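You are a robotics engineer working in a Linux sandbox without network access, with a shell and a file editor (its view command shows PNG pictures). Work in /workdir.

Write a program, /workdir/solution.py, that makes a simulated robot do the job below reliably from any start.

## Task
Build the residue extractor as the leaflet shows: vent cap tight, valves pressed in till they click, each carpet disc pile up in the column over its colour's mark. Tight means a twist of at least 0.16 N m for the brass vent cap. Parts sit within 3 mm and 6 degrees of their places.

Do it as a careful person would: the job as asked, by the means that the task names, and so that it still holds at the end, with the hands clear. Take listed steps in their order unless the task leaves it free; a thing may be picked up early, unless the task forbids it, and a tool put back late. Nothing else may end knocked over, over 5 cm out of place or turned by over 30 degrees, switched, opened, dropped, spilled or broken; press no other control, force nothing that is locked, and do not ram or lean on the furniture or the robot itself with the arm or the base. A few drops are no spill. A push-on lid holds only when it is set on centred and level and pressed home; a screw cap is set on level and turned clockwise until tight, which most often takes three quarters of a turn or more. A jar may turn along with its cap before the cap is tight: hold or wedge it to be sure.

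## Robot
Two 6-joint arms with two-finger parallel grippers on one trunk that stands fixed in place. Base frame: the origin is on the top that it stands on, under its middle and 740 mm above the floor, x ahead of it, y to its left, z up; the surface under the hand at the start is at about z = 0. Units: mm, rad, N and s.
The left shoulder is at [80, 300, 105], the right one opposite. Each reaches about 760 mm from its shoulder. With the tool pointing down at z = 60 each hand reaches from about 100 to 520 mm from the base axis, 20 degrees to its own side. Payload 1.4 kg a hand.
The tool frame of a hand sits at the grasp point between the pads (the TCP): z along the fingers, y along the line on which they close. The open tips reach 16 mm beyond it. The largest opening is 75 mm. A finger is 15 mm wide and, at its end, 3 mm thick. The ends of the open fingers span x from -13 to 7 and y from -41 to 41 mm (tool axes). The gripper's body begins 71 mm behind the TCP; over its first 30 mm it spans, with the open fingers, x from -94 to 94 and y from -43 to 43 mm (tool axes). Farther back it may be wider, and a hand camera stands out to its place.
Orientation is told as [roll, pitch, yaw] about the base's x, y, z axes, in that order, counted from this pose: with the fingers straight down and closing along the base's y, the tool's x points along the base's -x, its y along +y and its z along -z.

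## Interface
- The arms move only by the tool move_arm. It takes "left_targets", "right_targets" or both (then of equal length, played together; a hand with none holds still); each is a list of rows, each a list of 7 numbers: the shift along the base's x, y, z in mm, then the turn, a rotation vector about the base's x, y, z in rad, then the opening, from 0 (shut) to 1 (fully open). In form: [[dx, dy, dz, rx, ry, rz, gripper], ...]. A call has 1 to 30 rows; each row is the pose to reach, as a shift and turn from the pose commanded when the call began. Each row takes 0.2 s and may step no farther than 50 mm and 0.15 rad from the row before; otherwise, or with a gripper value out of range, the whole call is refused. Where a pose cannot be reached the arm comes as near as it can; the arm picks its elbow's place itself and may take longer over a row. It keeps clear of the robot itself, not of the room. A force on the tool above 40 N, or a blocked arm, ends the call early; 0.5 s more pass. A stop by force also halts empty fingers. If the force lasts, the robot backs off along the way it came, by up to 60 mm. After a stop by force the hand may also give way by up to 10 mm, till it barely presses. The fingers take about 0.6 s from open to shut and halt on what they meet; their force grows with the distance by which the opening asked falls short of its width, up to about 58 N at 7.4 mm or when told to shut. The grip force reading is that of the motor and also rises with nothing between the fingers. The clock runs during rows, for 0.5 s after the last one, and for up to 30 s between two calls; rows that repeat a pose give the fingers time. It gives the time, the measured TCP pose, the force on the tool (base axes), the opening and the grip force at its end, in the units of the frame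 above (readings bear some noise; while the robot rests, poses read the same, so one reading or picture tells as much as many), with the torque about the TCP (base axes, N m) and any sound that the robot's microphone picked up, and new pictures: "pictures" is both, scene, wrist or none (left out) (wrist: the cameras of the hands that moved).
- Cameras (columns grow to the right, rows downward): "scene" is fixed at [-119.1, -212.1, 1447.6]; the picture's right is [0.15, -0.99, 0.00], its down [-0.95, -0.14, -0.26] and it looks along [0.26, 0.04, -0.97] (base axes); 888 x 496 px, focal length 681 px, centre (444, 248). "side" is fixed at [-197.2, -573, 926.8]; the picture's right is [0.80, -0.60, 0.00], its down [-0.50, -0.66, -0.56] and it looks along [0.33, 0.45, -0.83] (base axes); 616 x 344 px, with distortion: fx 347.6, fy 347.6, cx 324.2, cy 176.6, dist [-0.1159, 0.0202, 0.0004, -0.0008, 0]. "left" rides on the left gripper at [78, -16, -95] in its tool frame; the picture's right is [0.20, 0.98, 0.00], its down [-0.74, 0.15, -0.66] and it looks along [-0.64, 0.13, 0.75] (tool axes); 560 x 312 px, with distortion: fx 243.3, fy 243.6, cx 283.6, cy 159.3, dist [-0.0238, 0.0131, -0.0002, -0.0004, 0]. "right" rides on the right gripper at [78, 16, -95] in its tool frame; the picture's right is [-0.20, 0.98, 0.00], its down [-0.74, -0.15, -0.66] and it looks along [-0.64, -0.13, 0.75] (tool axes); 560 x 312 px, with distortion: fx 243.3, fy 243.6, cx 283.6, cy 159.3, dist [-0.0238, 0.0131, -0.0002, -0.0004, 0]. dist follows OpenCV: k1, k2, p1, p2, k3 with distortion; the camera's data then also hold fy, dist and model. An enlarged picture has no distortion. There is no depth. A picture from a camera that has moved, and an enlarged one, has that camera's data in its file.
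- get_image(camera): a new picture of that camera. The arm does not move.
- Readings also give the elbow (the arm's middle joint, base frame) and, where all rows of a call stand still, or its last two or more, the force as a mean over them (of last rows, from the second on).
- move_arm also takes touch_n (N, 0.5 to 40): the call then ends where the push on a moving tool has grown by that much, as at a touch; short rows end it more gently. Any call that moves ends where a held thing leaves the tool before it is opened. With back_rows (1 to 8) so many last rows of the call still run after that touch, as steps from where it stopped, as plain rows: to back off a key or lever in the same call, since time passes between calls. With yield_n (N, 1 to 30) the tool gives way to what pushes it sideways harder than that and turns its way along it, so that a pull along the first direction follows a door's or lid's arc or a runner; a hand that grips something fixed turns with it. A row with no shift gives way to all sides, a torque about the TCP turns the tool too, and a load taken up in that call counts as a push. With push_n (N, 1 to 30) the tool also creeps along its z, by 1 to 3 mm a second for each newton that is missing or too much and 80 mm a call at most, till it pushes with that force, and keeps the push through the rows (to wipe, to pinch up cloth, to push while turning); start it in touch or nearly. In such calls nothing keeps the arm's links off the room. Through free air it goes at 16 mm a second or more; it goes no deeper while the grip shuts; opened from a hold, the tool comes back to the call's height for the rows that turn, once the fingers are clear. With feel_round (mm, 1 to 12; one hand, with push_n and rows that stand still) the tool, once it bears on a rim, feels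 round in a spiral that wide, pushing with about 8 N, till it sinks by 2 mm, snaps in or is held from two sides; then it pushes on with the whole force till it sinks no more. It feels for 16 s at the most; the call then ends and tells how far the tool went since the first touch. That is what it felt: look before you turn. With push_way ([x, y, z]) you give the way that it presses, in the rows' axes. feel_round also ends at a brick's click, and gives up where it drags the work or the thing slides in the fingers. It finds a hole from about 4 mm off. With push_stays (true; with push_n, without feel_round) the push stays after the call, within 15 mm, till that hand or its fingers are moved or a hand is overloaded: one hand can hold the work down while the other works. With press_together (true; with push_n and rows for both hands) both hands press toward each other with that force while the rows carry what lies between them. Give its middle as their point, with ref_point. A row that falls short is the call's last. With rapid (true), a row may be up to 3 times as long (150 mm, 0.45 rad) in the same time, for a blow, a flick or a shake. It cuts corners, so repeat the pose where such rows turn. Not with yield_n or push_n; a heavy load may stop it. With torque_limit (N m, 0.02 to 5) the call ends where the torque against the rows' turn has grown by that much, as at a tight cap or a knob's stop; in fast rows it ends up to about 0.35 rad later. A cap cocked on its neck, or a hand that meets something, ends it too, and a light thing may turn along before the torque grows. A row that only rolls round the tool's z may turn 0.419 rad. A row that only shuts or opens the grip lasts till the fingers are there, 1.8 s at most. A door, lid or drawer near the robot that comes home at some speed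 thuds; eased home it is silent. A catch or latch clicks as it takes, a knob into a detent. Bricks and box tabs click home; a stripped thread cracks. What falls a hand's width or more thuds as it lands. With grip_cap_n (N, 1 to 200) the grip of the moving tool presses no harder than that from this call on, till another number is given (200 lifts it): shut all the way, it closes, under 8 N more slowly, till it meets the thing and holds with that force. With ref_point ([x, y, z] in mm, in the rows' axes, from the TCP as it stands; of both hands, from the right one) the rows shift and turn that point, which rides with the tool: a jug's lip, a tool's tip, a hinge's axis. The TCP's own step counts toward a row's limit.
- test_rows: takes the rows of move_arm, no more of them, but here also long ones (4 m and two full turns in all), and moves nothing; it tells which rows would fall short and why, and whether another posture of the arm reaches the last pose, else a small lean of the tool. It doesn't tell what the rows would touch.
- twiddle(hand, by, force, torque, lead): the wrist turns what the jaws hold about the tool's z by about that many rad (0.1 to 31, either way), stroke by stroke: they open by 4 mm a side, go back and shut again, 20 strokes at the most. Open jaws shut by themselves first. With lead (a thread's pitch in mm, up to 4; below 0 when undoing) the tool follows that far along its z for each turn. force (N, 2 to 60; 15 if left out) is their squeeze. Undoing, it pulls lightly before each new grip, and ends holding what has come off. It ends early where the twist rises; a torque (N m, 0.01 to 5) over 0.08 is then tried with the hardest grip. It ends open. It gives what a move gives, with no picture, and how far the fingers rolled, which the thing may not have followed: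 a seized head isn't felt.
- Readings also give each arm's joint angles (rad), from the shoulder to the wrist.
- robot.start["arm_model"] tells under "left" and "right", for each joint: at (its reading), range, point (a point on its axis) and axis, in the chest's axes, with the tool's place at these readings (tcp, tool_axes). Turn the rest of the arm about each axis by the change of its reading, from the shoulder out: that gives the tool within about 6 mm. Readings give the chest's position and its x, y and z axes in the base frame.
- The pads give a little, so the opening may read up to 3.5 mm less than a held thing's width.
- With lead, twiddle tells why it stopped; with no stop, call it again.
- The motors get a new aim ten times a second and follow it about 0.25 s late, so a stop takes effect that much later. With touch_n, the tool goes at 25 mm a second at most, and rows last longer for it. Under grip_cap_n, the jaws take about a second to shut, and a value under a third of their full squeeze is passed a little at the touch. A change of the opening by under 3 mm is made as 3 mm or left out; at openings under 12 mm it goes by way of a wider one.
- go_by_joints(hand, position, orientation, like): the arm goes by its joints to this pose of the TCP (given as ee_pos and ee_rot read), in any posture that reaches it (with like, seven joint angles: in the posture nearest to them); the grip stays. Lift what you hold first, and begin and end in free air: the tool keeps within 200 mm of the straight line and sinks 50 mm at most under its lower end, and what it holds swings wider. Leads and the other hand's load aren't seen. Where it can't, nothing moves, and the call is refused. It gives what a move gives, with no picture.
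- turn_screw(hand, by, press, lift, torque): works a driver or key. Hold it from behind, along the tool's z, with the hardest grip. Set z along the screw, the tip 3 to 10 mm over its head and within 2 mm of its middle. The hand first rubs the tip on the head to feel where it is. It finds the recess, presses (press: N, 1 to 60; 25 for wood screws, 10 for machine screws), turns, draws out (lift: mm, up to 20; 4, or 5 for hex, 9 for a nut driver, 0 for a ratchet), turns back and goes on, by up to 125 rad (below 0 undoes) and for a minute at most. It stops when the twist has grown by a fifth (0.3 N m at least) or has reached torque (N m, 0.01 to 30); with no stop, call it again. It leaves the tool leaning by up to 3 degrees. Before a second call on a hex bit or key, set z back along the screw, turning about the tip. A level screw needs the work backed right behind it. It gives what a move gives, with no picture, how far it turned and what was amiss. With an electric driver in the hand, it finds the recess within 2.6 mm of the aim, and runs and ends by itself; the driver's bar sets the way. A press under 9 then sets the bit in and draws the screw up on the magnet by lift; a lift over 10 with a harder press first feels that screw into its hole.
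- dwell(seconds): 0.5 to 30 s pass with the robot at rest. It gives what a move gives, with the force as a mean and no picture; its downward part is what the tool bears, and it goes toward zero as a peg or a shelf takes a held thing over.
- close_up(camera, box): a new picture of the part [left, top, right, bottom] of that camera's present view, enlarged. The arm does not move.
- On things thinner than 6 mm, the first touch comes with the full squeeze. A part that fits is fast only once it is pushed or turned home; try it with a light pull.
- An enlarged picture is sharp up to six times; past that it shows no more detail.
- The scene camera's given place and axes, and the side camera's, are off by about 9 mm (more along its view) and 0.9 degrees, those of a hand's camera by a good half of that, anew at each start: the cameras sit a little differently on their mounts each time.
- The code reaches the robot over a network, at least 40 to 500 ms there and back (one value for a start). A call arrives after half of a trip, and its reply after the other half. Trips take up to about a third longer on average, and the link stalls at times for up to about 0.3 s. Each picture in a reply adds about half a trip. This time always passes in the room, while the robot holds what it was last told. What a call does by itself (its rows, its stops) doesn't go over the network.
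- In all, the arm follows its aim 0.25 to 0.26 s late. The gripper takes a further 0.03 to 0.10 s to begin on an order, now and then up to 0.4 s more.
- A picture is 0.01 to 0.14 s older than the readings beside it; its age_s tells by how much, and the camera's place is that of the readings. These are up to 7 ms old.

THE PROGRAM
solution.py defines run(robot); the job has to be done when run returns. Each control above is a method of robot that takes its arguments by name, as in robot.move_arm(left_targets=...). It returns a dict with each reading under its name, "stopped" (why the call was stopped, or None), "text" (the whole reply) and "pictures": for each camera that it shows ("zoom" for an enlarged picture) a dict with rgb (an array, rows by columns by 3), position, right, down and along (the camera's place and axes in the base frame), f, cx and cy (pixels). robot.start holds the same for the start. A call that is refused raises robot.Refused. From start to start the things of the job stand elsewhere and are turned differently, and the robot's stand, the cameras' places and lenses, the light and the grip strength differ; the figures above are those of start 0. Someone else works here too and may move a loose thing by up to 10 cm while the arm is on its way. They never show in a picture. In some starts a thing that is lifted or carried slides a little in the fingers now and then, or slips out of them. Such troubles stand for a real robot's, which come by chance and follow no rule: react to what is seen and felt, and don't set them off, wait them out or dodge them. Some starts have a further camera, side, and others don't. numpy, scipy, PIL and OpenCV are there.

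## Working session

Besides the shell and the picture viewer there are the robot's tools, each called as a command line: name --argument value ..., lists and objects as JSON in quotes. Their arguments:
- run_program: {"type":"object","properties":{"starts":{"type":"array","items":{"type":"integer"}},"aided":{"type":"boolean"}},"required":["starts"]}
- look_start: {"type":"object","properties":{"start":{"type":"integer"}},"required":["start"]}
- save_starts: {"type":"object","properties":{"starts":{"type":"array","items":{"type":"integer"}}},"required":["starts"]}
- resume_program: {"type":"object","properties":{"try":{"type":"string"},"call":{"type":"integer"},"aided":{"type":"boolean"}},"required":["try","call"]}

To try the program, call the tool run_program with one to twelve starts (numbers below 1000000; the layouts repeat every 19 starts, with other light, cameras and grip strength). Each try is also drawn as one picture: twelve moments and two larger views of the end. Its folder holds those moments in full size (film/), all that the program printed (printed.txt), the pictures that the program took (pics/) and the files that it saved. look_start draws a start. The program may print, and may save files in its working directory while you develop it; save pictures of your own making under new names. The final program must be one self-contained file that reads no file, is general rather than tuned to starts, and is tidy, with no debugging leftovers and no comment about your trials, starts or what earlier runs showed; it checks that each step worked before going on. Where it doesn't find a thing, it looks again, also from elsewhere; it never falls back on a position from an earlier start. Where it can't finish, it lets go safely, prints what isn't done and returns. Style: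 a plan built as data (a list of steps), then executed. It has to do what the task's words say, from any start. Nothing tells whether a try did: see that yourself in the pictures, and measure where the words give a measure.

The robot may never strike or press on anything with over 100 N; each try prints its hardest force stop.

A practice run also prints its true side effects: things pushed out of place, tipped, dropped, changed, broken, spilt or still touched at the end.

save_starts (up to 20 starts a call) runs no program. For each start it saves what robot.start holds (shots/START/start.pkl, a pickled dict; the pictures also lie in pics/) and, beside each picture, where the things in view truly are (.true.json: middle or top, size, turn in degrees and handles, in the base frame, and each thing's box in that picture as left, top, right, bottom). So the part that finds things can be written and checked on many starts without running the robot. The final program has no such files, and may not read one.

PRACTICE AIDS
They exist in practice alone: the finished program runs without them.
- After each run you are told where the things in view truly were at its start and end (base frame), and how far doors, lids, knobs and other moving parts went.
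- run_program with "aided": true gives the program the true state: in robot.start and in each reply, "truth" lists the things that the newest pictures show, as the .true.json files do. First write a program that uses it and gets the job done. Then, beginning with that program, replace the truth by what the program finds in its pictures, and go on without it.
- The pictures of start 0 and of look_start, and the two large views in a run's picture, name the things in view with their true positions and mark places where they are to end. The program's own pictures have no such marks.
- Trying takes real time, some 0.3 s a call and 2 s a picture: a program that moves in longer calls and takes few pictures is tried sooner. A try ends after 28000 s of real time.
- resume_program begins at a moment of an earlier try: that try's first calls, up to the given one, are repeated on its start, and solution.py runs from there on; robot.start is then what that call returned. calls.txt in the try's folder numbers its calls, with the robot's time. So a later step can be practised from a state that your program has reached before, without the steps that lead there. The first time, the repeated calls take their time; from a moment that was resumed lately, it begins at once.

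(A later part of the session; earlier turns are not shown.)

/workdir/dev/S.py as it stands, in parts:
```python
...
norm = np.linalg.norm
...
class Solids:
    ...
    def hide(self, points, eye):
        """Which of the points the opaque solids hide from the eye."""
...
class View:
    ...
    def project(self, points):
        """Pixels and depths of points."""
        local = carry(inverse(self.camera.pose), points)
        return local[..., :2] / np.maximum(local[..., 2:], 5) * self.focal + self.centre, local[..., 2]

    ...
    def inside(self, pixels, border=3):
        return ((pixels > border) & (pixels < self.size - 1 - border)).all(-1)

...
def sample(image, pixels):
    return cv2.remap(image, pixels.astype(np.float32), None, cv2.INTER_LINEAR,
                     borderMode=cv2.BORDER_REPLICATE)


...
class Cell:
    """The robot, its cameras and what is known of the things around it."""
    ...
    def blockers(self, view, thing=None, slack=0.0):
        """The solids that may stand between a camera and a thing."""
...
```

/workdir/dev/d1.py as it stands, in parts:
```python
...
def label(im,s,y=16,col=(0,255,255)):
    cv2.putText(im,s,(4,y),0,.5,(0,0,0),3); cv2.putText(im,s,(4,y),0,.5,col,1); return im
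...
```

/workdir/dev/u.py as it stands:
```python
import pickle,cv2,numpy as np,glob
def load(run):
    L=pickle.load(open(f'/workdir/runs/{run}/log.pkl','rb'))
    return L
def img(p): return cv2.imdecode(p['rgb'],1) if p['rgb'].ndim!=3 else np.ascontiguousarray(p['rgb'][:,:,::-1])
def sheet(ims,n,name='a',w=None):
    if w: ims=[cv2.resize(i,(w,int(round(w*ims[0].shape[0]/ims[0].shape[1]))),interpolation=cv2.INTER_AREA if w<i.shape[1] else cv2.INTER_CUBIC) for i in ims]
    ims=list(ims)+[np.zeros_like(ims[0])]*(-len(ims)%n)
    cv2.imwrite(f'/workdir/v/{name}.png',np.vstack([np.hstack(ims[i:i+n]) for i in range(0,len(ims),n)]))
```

View /workdir/v/a.png

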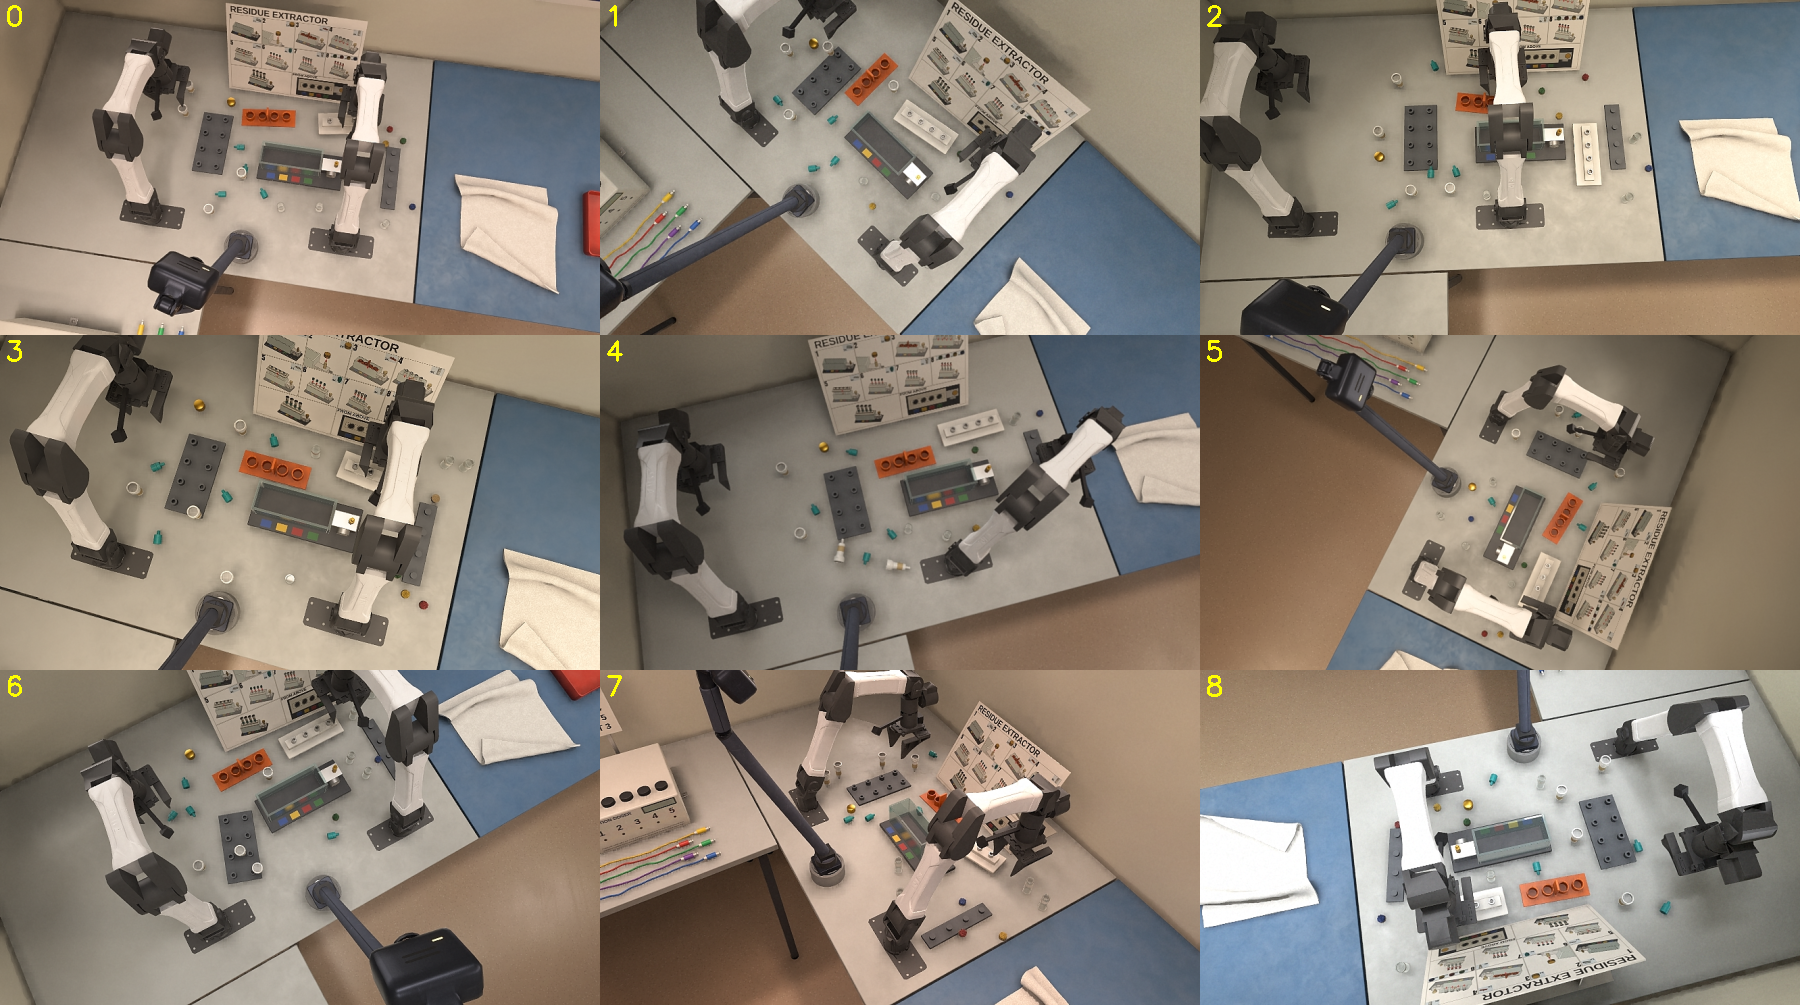

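View /workdir/v/b.png

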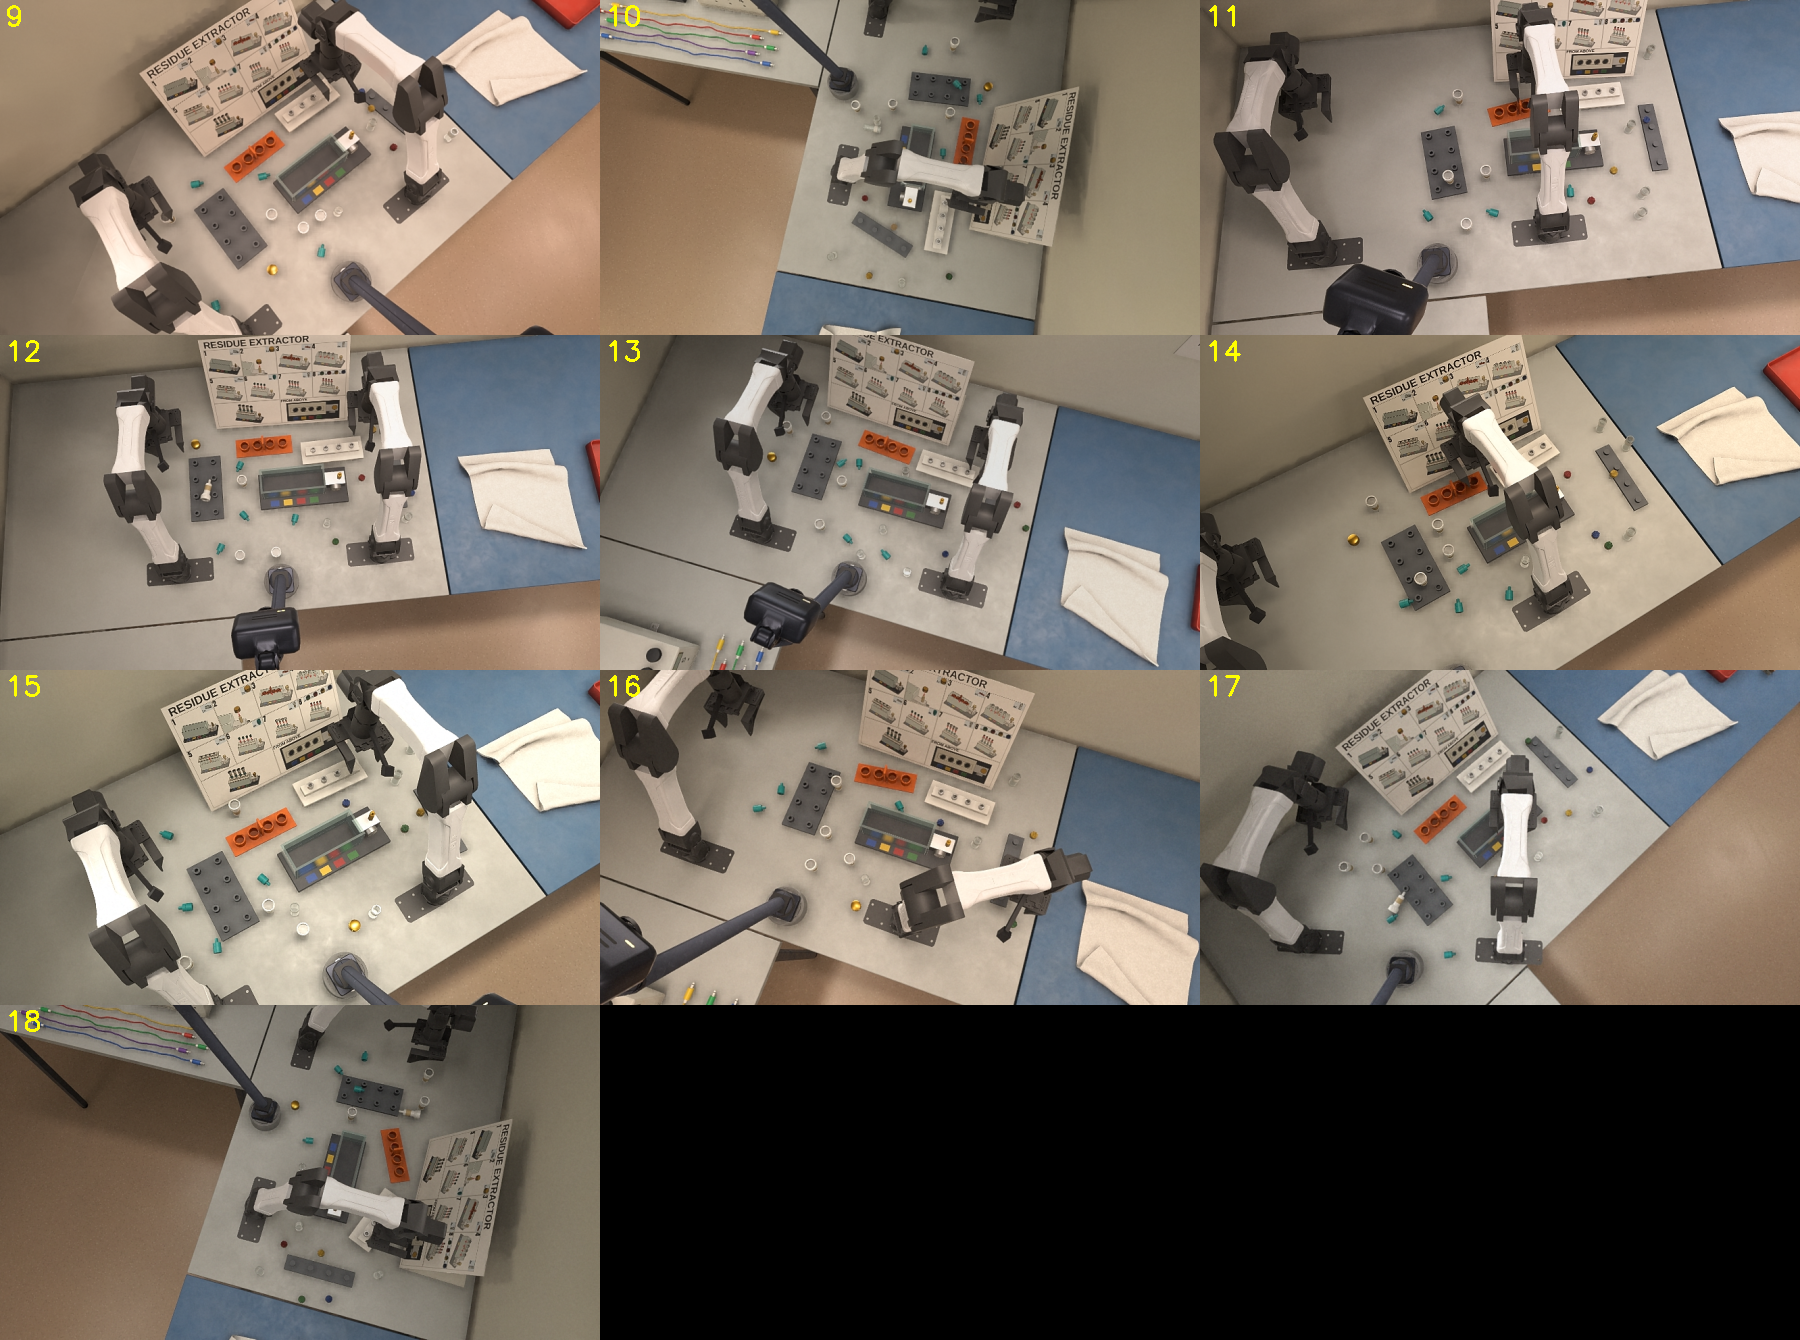

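```bash
cd /workdir/dev; cat > t41.py <<'E'
from d1 import *
class R:
    Refused=Exception
    def __init__(s,n): s.start=pickle.load(open(f'/workdir/shots/{n}/start.pkl','rb'))
def bare_table(view, blockers):
    """The spots at which a view shows the grey or blue top of the bench, rather than a wall."""
    grid = np.mgrid[-200:760:20, -960:980:20, 0:1][..., 0].T.astype(float)
    pixels, depths = view.project(grid)
    colours = (sample(view.smooth, pixels) + 1) / view.camera.white
    seen = view.inside(pixels) & (depths > 50) & ~blockers.hide(grid.reshape(-1, 3), view.eye).reshape(depths.shape)
    level = colours.mean(2)
    tints = colours / level[..., None]
    grey = norm(tints - 1, axis=2) < 0.06
    blue = tints[..., 2] - tints[..., 0] > 0.3
    table = seen & (blue | grey & (level > 0.45 * np.percentile(level[seen], 75)))
    return grid[cv2.erode(table.astype(np.uint8), np.ones((3, 3), np.uint8), borderValue=0) > 0]
ims=[]
for n in range(19):
    c=Cell(R(n))
    for name in ('scene','side'):
        v=c.lenses[name]; P=bare_table(v,c.blockers(v,None,15))
        im=np.ascontiguousarray(v.image[:,:,::-1])
        for p in v.project(P)[0]: cv2.circle(im,tuple(p.astype(int)),2,(0,0,255),-1)
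        im=cv2.resize(im,(450,251),interpolation=cv2.INTER_AREA); label(im,str(n)); ims.append(im)
sheet(ims[:20],4,'a'); sheet(ims[20:],4,'b')
E
python t41.py
```

```text
(no output)
```

View /workdir/v/a.png

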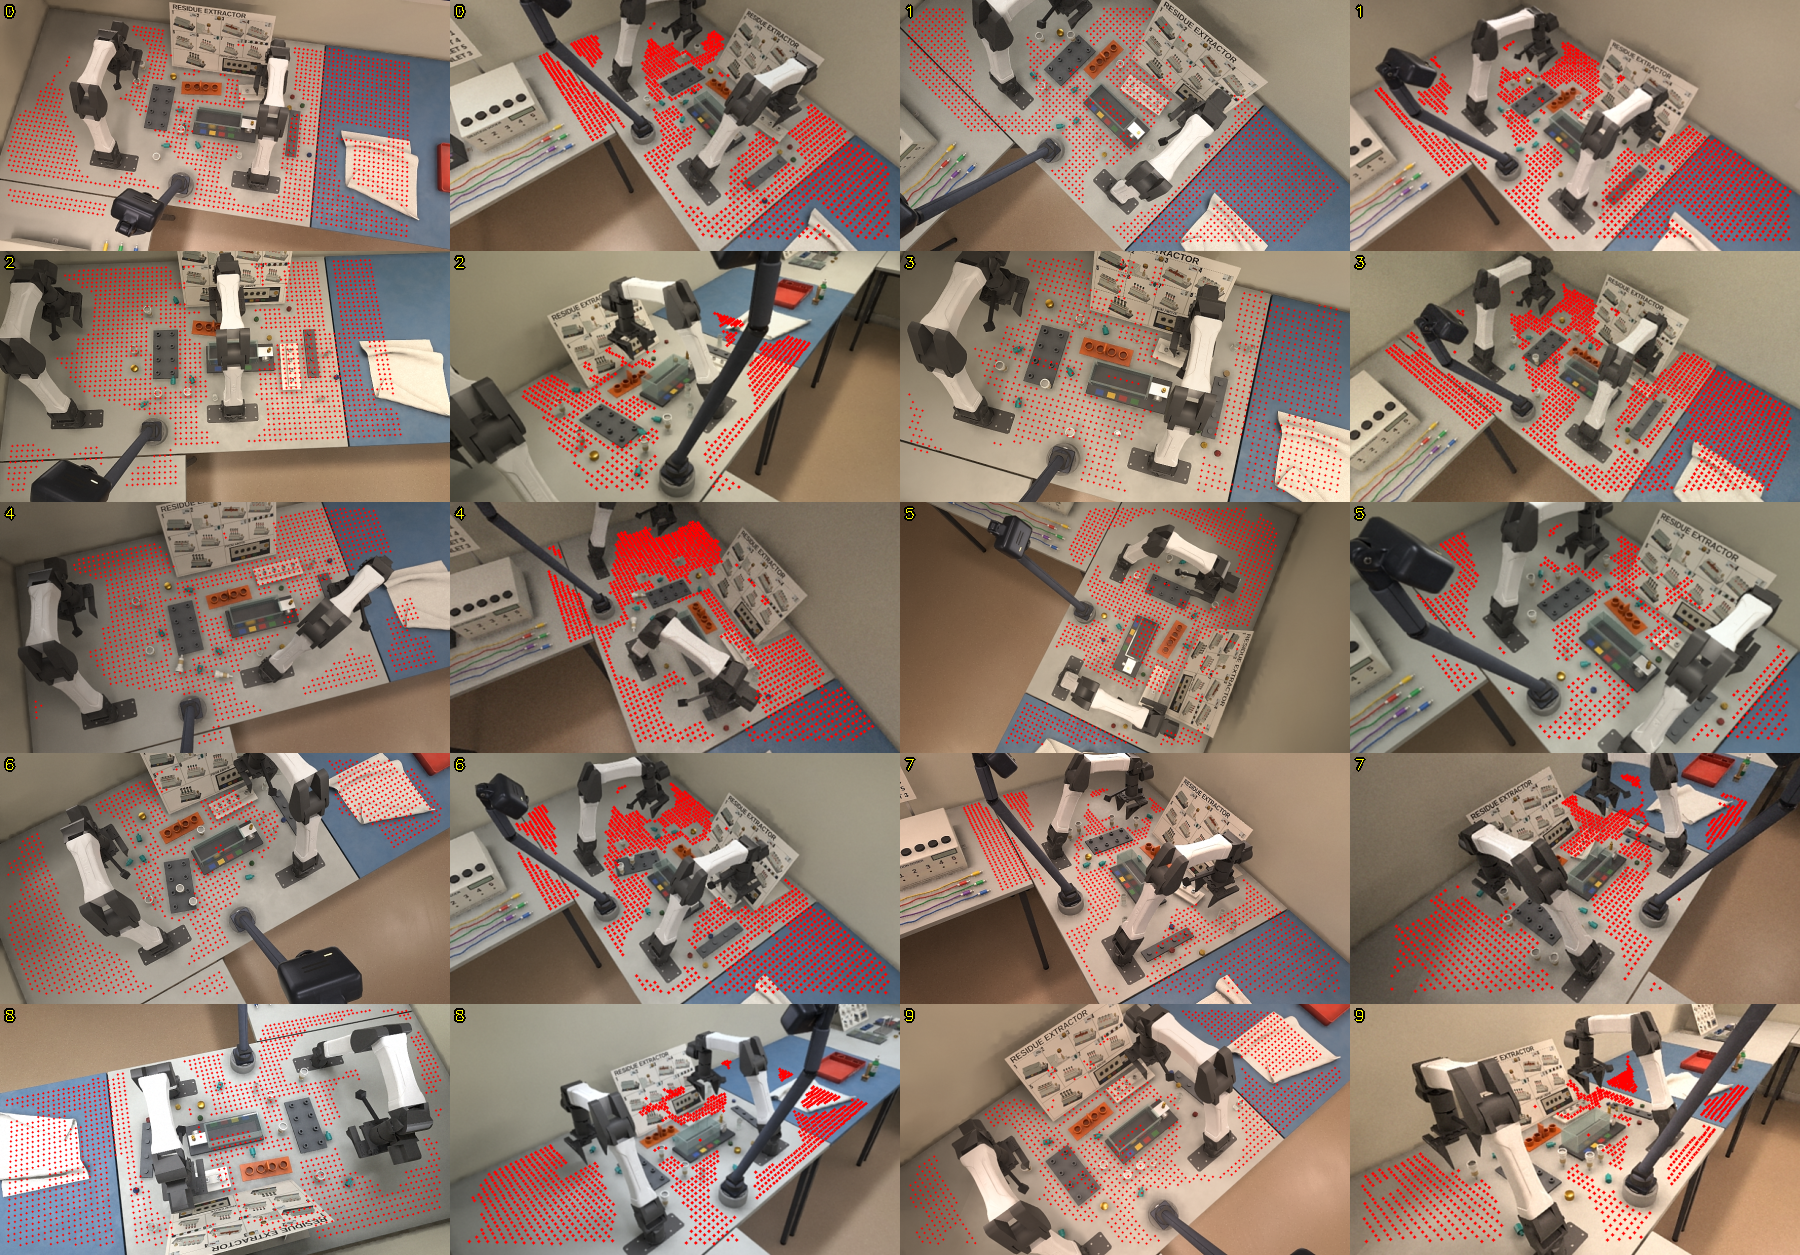

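View /workdir/v/b.png

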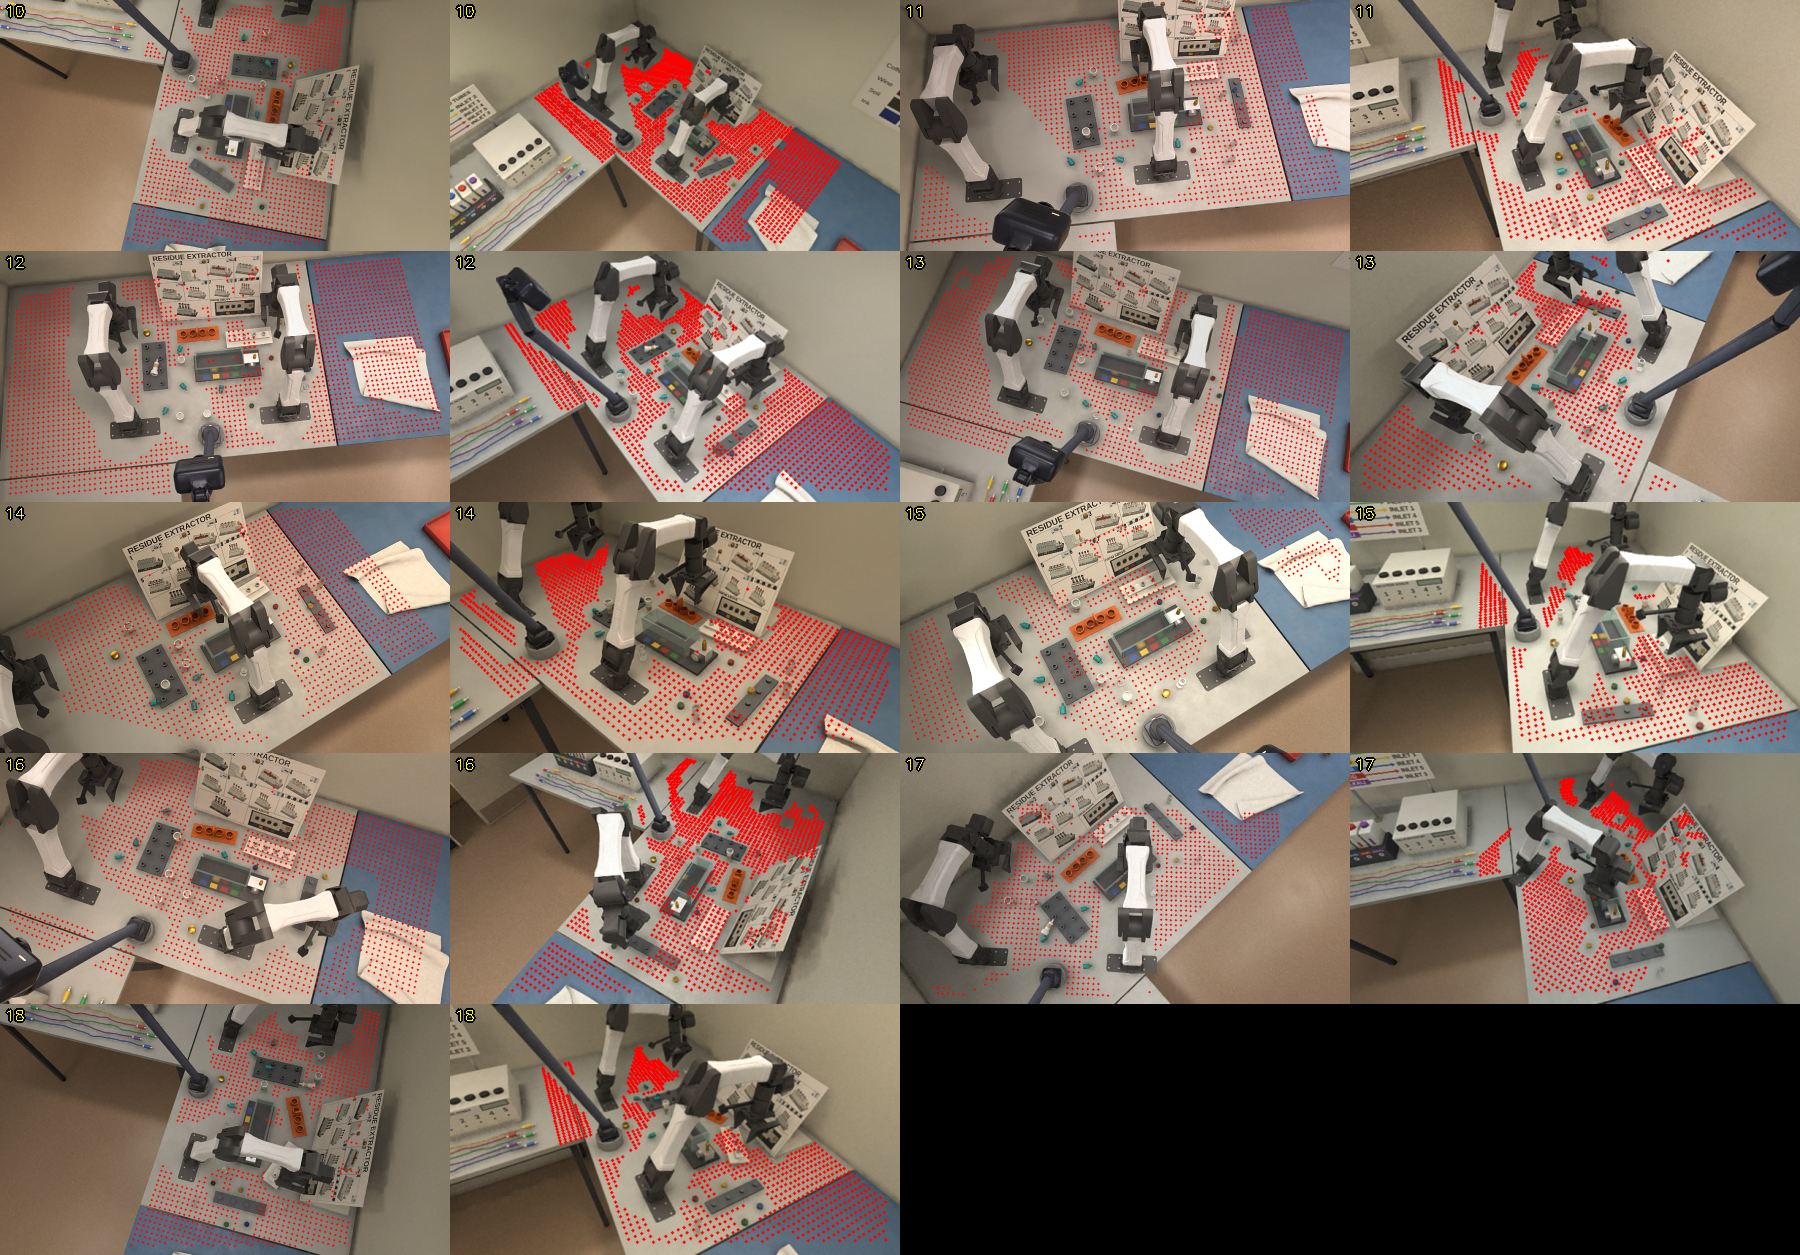

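```bash
cd /workdir/dev; grep -v "   fit\|head pan" ../runs/016_start124/out.txt | cut -c1-230 | head -50; ls ../runs/016_start124/pics/*.png | head -20 | xargs -n1 basename | tr '\n' ' '
```

```text
[4 10s]   sweep scene <(3156,)>
[5 10s]     sightings leaflet0.80@[592,-207] leaflet0.79@[594,-207] leaflet0.77@[594,-207] leaflet0.74@[595,-207] leaflet0.74@[594,-207] leaflet0.72@[594,-207]
[6 10s]     sightings disc0.55@[463,-566] disc0.46@[459,-562]
[10 10s]     sightings column0.72@[370,-54] column0.72@[370,-54] column0.72@[370,-54] column0.72@[370,-54] cap0.45@[449,-51] cap0.42@[449,-48]
[12 10s]     sightings vial0.50@[91,-569] vial0.43@[90,-567] vial0.39@[97,-586] vial0.39@[96,-585] vial0.37@[97,-587]
[14 10s]     sightings column0.77@[184,-59] vial0.34@[193,-60] vial0.33@[192,-60]
[15 10s]     sightings column0.73@[184,-59]
[16 10s]     sightings column0.72@[68,-87] vial0.46@[137,-113] vial0.46@[137,-113] vial0.37@[72,-88] column0.37@[132,-112] column0.37@[132,-112]
[18 10s]     sightings column0.69@[68,-87] vial0.46@[137,-113] vial0.45@[72,-89] vial0.37@[127,-138] vial0.37@[127,-138]
[22 62s]   sweep scene <(3156,)>
[23 62s]     sightings strip0.54@[226,-473]
[24 62s]     sightings disc0.67@[262,-446]
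[25 62s]     sightings disc0.67@[264,-448]
[28 75s]   face left [ 283.1  -246.22   43.33] <function> -> True
[28 75s]   inspect left
[30 75s] Traceback (most recent call last):
  File "solution.py", line 5, in run
    try: s.survey()
         ~~~~~~~~^^
  File "/workdir/dev/S.py", line 1793, in survey
    if cell.face(hand, cell.all_of("base")[0].centre, lambda joints, eyes: np.abs(joints[:, 5] - roll)):
                       ~~~~~~~~~~~~~~~~~~~^^^
IndexError: list index out of range

[30 75s] missing [base plate cap valve column disc vial] unconfirmed [foot@[64,300,2] foot@[64,-300,2] column@[174,-44,33] column@[58,-73,33] column@[361,-37,33] disc@[456,-547,6] vial@[85,-554,28] strip@[219,-457,7]]
[30 75s]   BAD orange vial rack [442.00 -125.00 31.00] 0 err [-6.1 12.1 -0.3] 0.10 conf True 
[30 75s]   BAD white extractor lid [399.00 -394.00 21.00] 0 err [ 7.6  4.1 -4.4] 0.03 conf True 
[30 75s]   BAD collecting vial [137.00 -106.00 28.00] 0 err [ -52.3 -447.7    0. ] 0.36 conf False 
[30 75s]   BAD filter column [367.00 -47.00 34.00] 0 err [-6.  10.1 -0.7] 0.47 conf False 
[30 75s]   BAD blue carpet disc [256.00 -437.00 7.00] 180 err [-0.1  6.8 -0.7] 0.16 conf False 
[30 75s]   BAD collecting vial [84.00 -559.00 28.00] 0 err [0.7 5.3 0. ] 0.36 conf False 
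[30 75s]   BAD filter column [344.00 196.00 34.00] 0 err [  17.  -232.9   -0.7] 0.47 conf False 
[30 75s]   BAD yellow carpet disc [207.00 -599.00 7.00] 0 err [ 48.9 168.8  -0.7] 179.84 conf False 
[30 75s]   BAD collecting vial [311.00 -598.00 28.00] 0 err [-226.3   44.3    0. ] 0.36 conf False 
[30 75s]   BAD filter column [64.00 -79.00 34.00] 0 err [-6.   6.5 -0.7] 0.26 conf False 
[30 75s]   BAD red carpet disc [146.00 -364.00 7.00] 0 err [109.9 -66.2  -0.7] 179.84 conf False 
[30 75s]   BAD collecting vial [124.00 -131.00 11.00] 90 err [ -39.3 -422.7   17. ] 89.70 conf False 
[30 75s]   BAD filter column [181.00 -52.00 34.00] 0 err [-7.1  8.  -0.7] 0.33 conf False 
[30 75s]   BAD green carpet disc [453.00 -556.00 7.00] 0 err [ 2.9  8.9 -0.7] 0.19 conf False 
[30 75s]   MISSING teal flow valve [463.00 33.00 10.00]
[30 75s]   MISSING teal flow valve [371.00 -175.00 10.00]
[30 75s] cpu 38.91 wall 139.60
000_left.png 000_right.png 000_scene.png 000_side.png 006_scene.png 007_zoom.png 009_zoom.png 010_zoom.png 011_zoom.png 012_zoom.png 014_zoom.png 015_zoom.png 016_zoom.png 018_zoom.png 019_zoom.png 020_zoom.png 021_zoom.png 022_zoom.png 023_zoom.png 025_zoom.png 
```

```bash
cd /workdir/dev; head -12 ../runs/016_start124/calls.txt | cut -c1-200; head -14 ../runs/016_start124/out.txt | cut -c1-250; ls ../runs/016_start124/pics/*.png | tail -8 | xargs -n1 basename | tr '\n' ' '; python - <<'E'
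import cv2,glob
from u import sheet
d='/workdir/runs/016_start124/pics/'
sheet([cv2.resize(cv2.imread(d+f),(888,496)) for f in ('000_scene.png','006_scene.png')]+[cv2.resize(cv2.imread(f),(888,496)) for f in sorted(glob.glob(d+'*scene.png'))[2:3]+sorted(glob.glob(d+'*left.png'))[1:2]],2,'a')
E
```

```text
1 1.0 s go_by_joints
2 4.5 s move_arm
3 5.6 s go_by_joints
4 9.8 s move_arm
5 10.2 s get_image
6 34.2 s close_up
7 37.1 s close_up
8 38.0 s close_up
9 38.8 s close_up
10 39.6 s close_up
11 43.3 s close_up
12 44.2 s close_up
[1 1s]   ! go_by_joints None [head pan, tilt: [-0.571, 0.967]]
[2 4s]   ! move_arm None [head pan, tilt: [-0.571, 0.967]]
[3 6s]   ! go_by_joints None [head pan, tilt: [-0.571, 0.967]]
[4 10s]   ! move_arm None [head pan, tilt: [-0.571, 0.967]]
[4 10s]   sweep scene <(3156,)>
[5 10s]       fit scene foot m 0.91 w 0.84 n 21 sur 1 f 375 [  4.7 -11.3   5.5  -0.6  -0.2  -0. ]
[5 10s]     sightings leaflet0.80@[592,-207] leaflet0.79@[594,-207] leaflet0.77@[594,-207] leaflet0.74@[595,-207] leaflet0.74@[594,-207] leaflet0.72@[594,-207]
[6 10s]     sightings disc0.55@[463,-566] disc0.46@[459,-562]
[10 10s]     sightings column0.72@[370,-54] column0.72@[370,-54] column0.72@[370,-54] column0.72@[370,-54] cap0.45@[449,-51] cap0.42@[449,-48]
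[12 10s]     sightings vial0.50@[91,-569] vial0.43@[90,-567] vial0.39@[97,-586] vial0.39@[96,-585] vial0.37@[97,-587]
[14 10s]     sightings column0.77@[184,-59] vial0.34@[193,-60] vial0.33@[192,-60]
[15 10s]     sightings column0.73@[184,-59]
[16 10s]     sightings column0.72@[68,-87] vial0.46@[137,-113] vial0.46@[137,-113] vial0.37@[72,-88] column0.37@[132,-112] column0.37@[132,-112]
[18 10s]     sightings column0.69@[68,-87] vial0.46@[137,-113] vial0.45@[72,-89] vial0.37@[127,-138] vial0.37@[127,-138]
023_zoom.png 025_zoom.png 029_scene.png 030_zoom.png 031_zoom.png 032_zoom.png 036_left.png 037_zoom.png 
```

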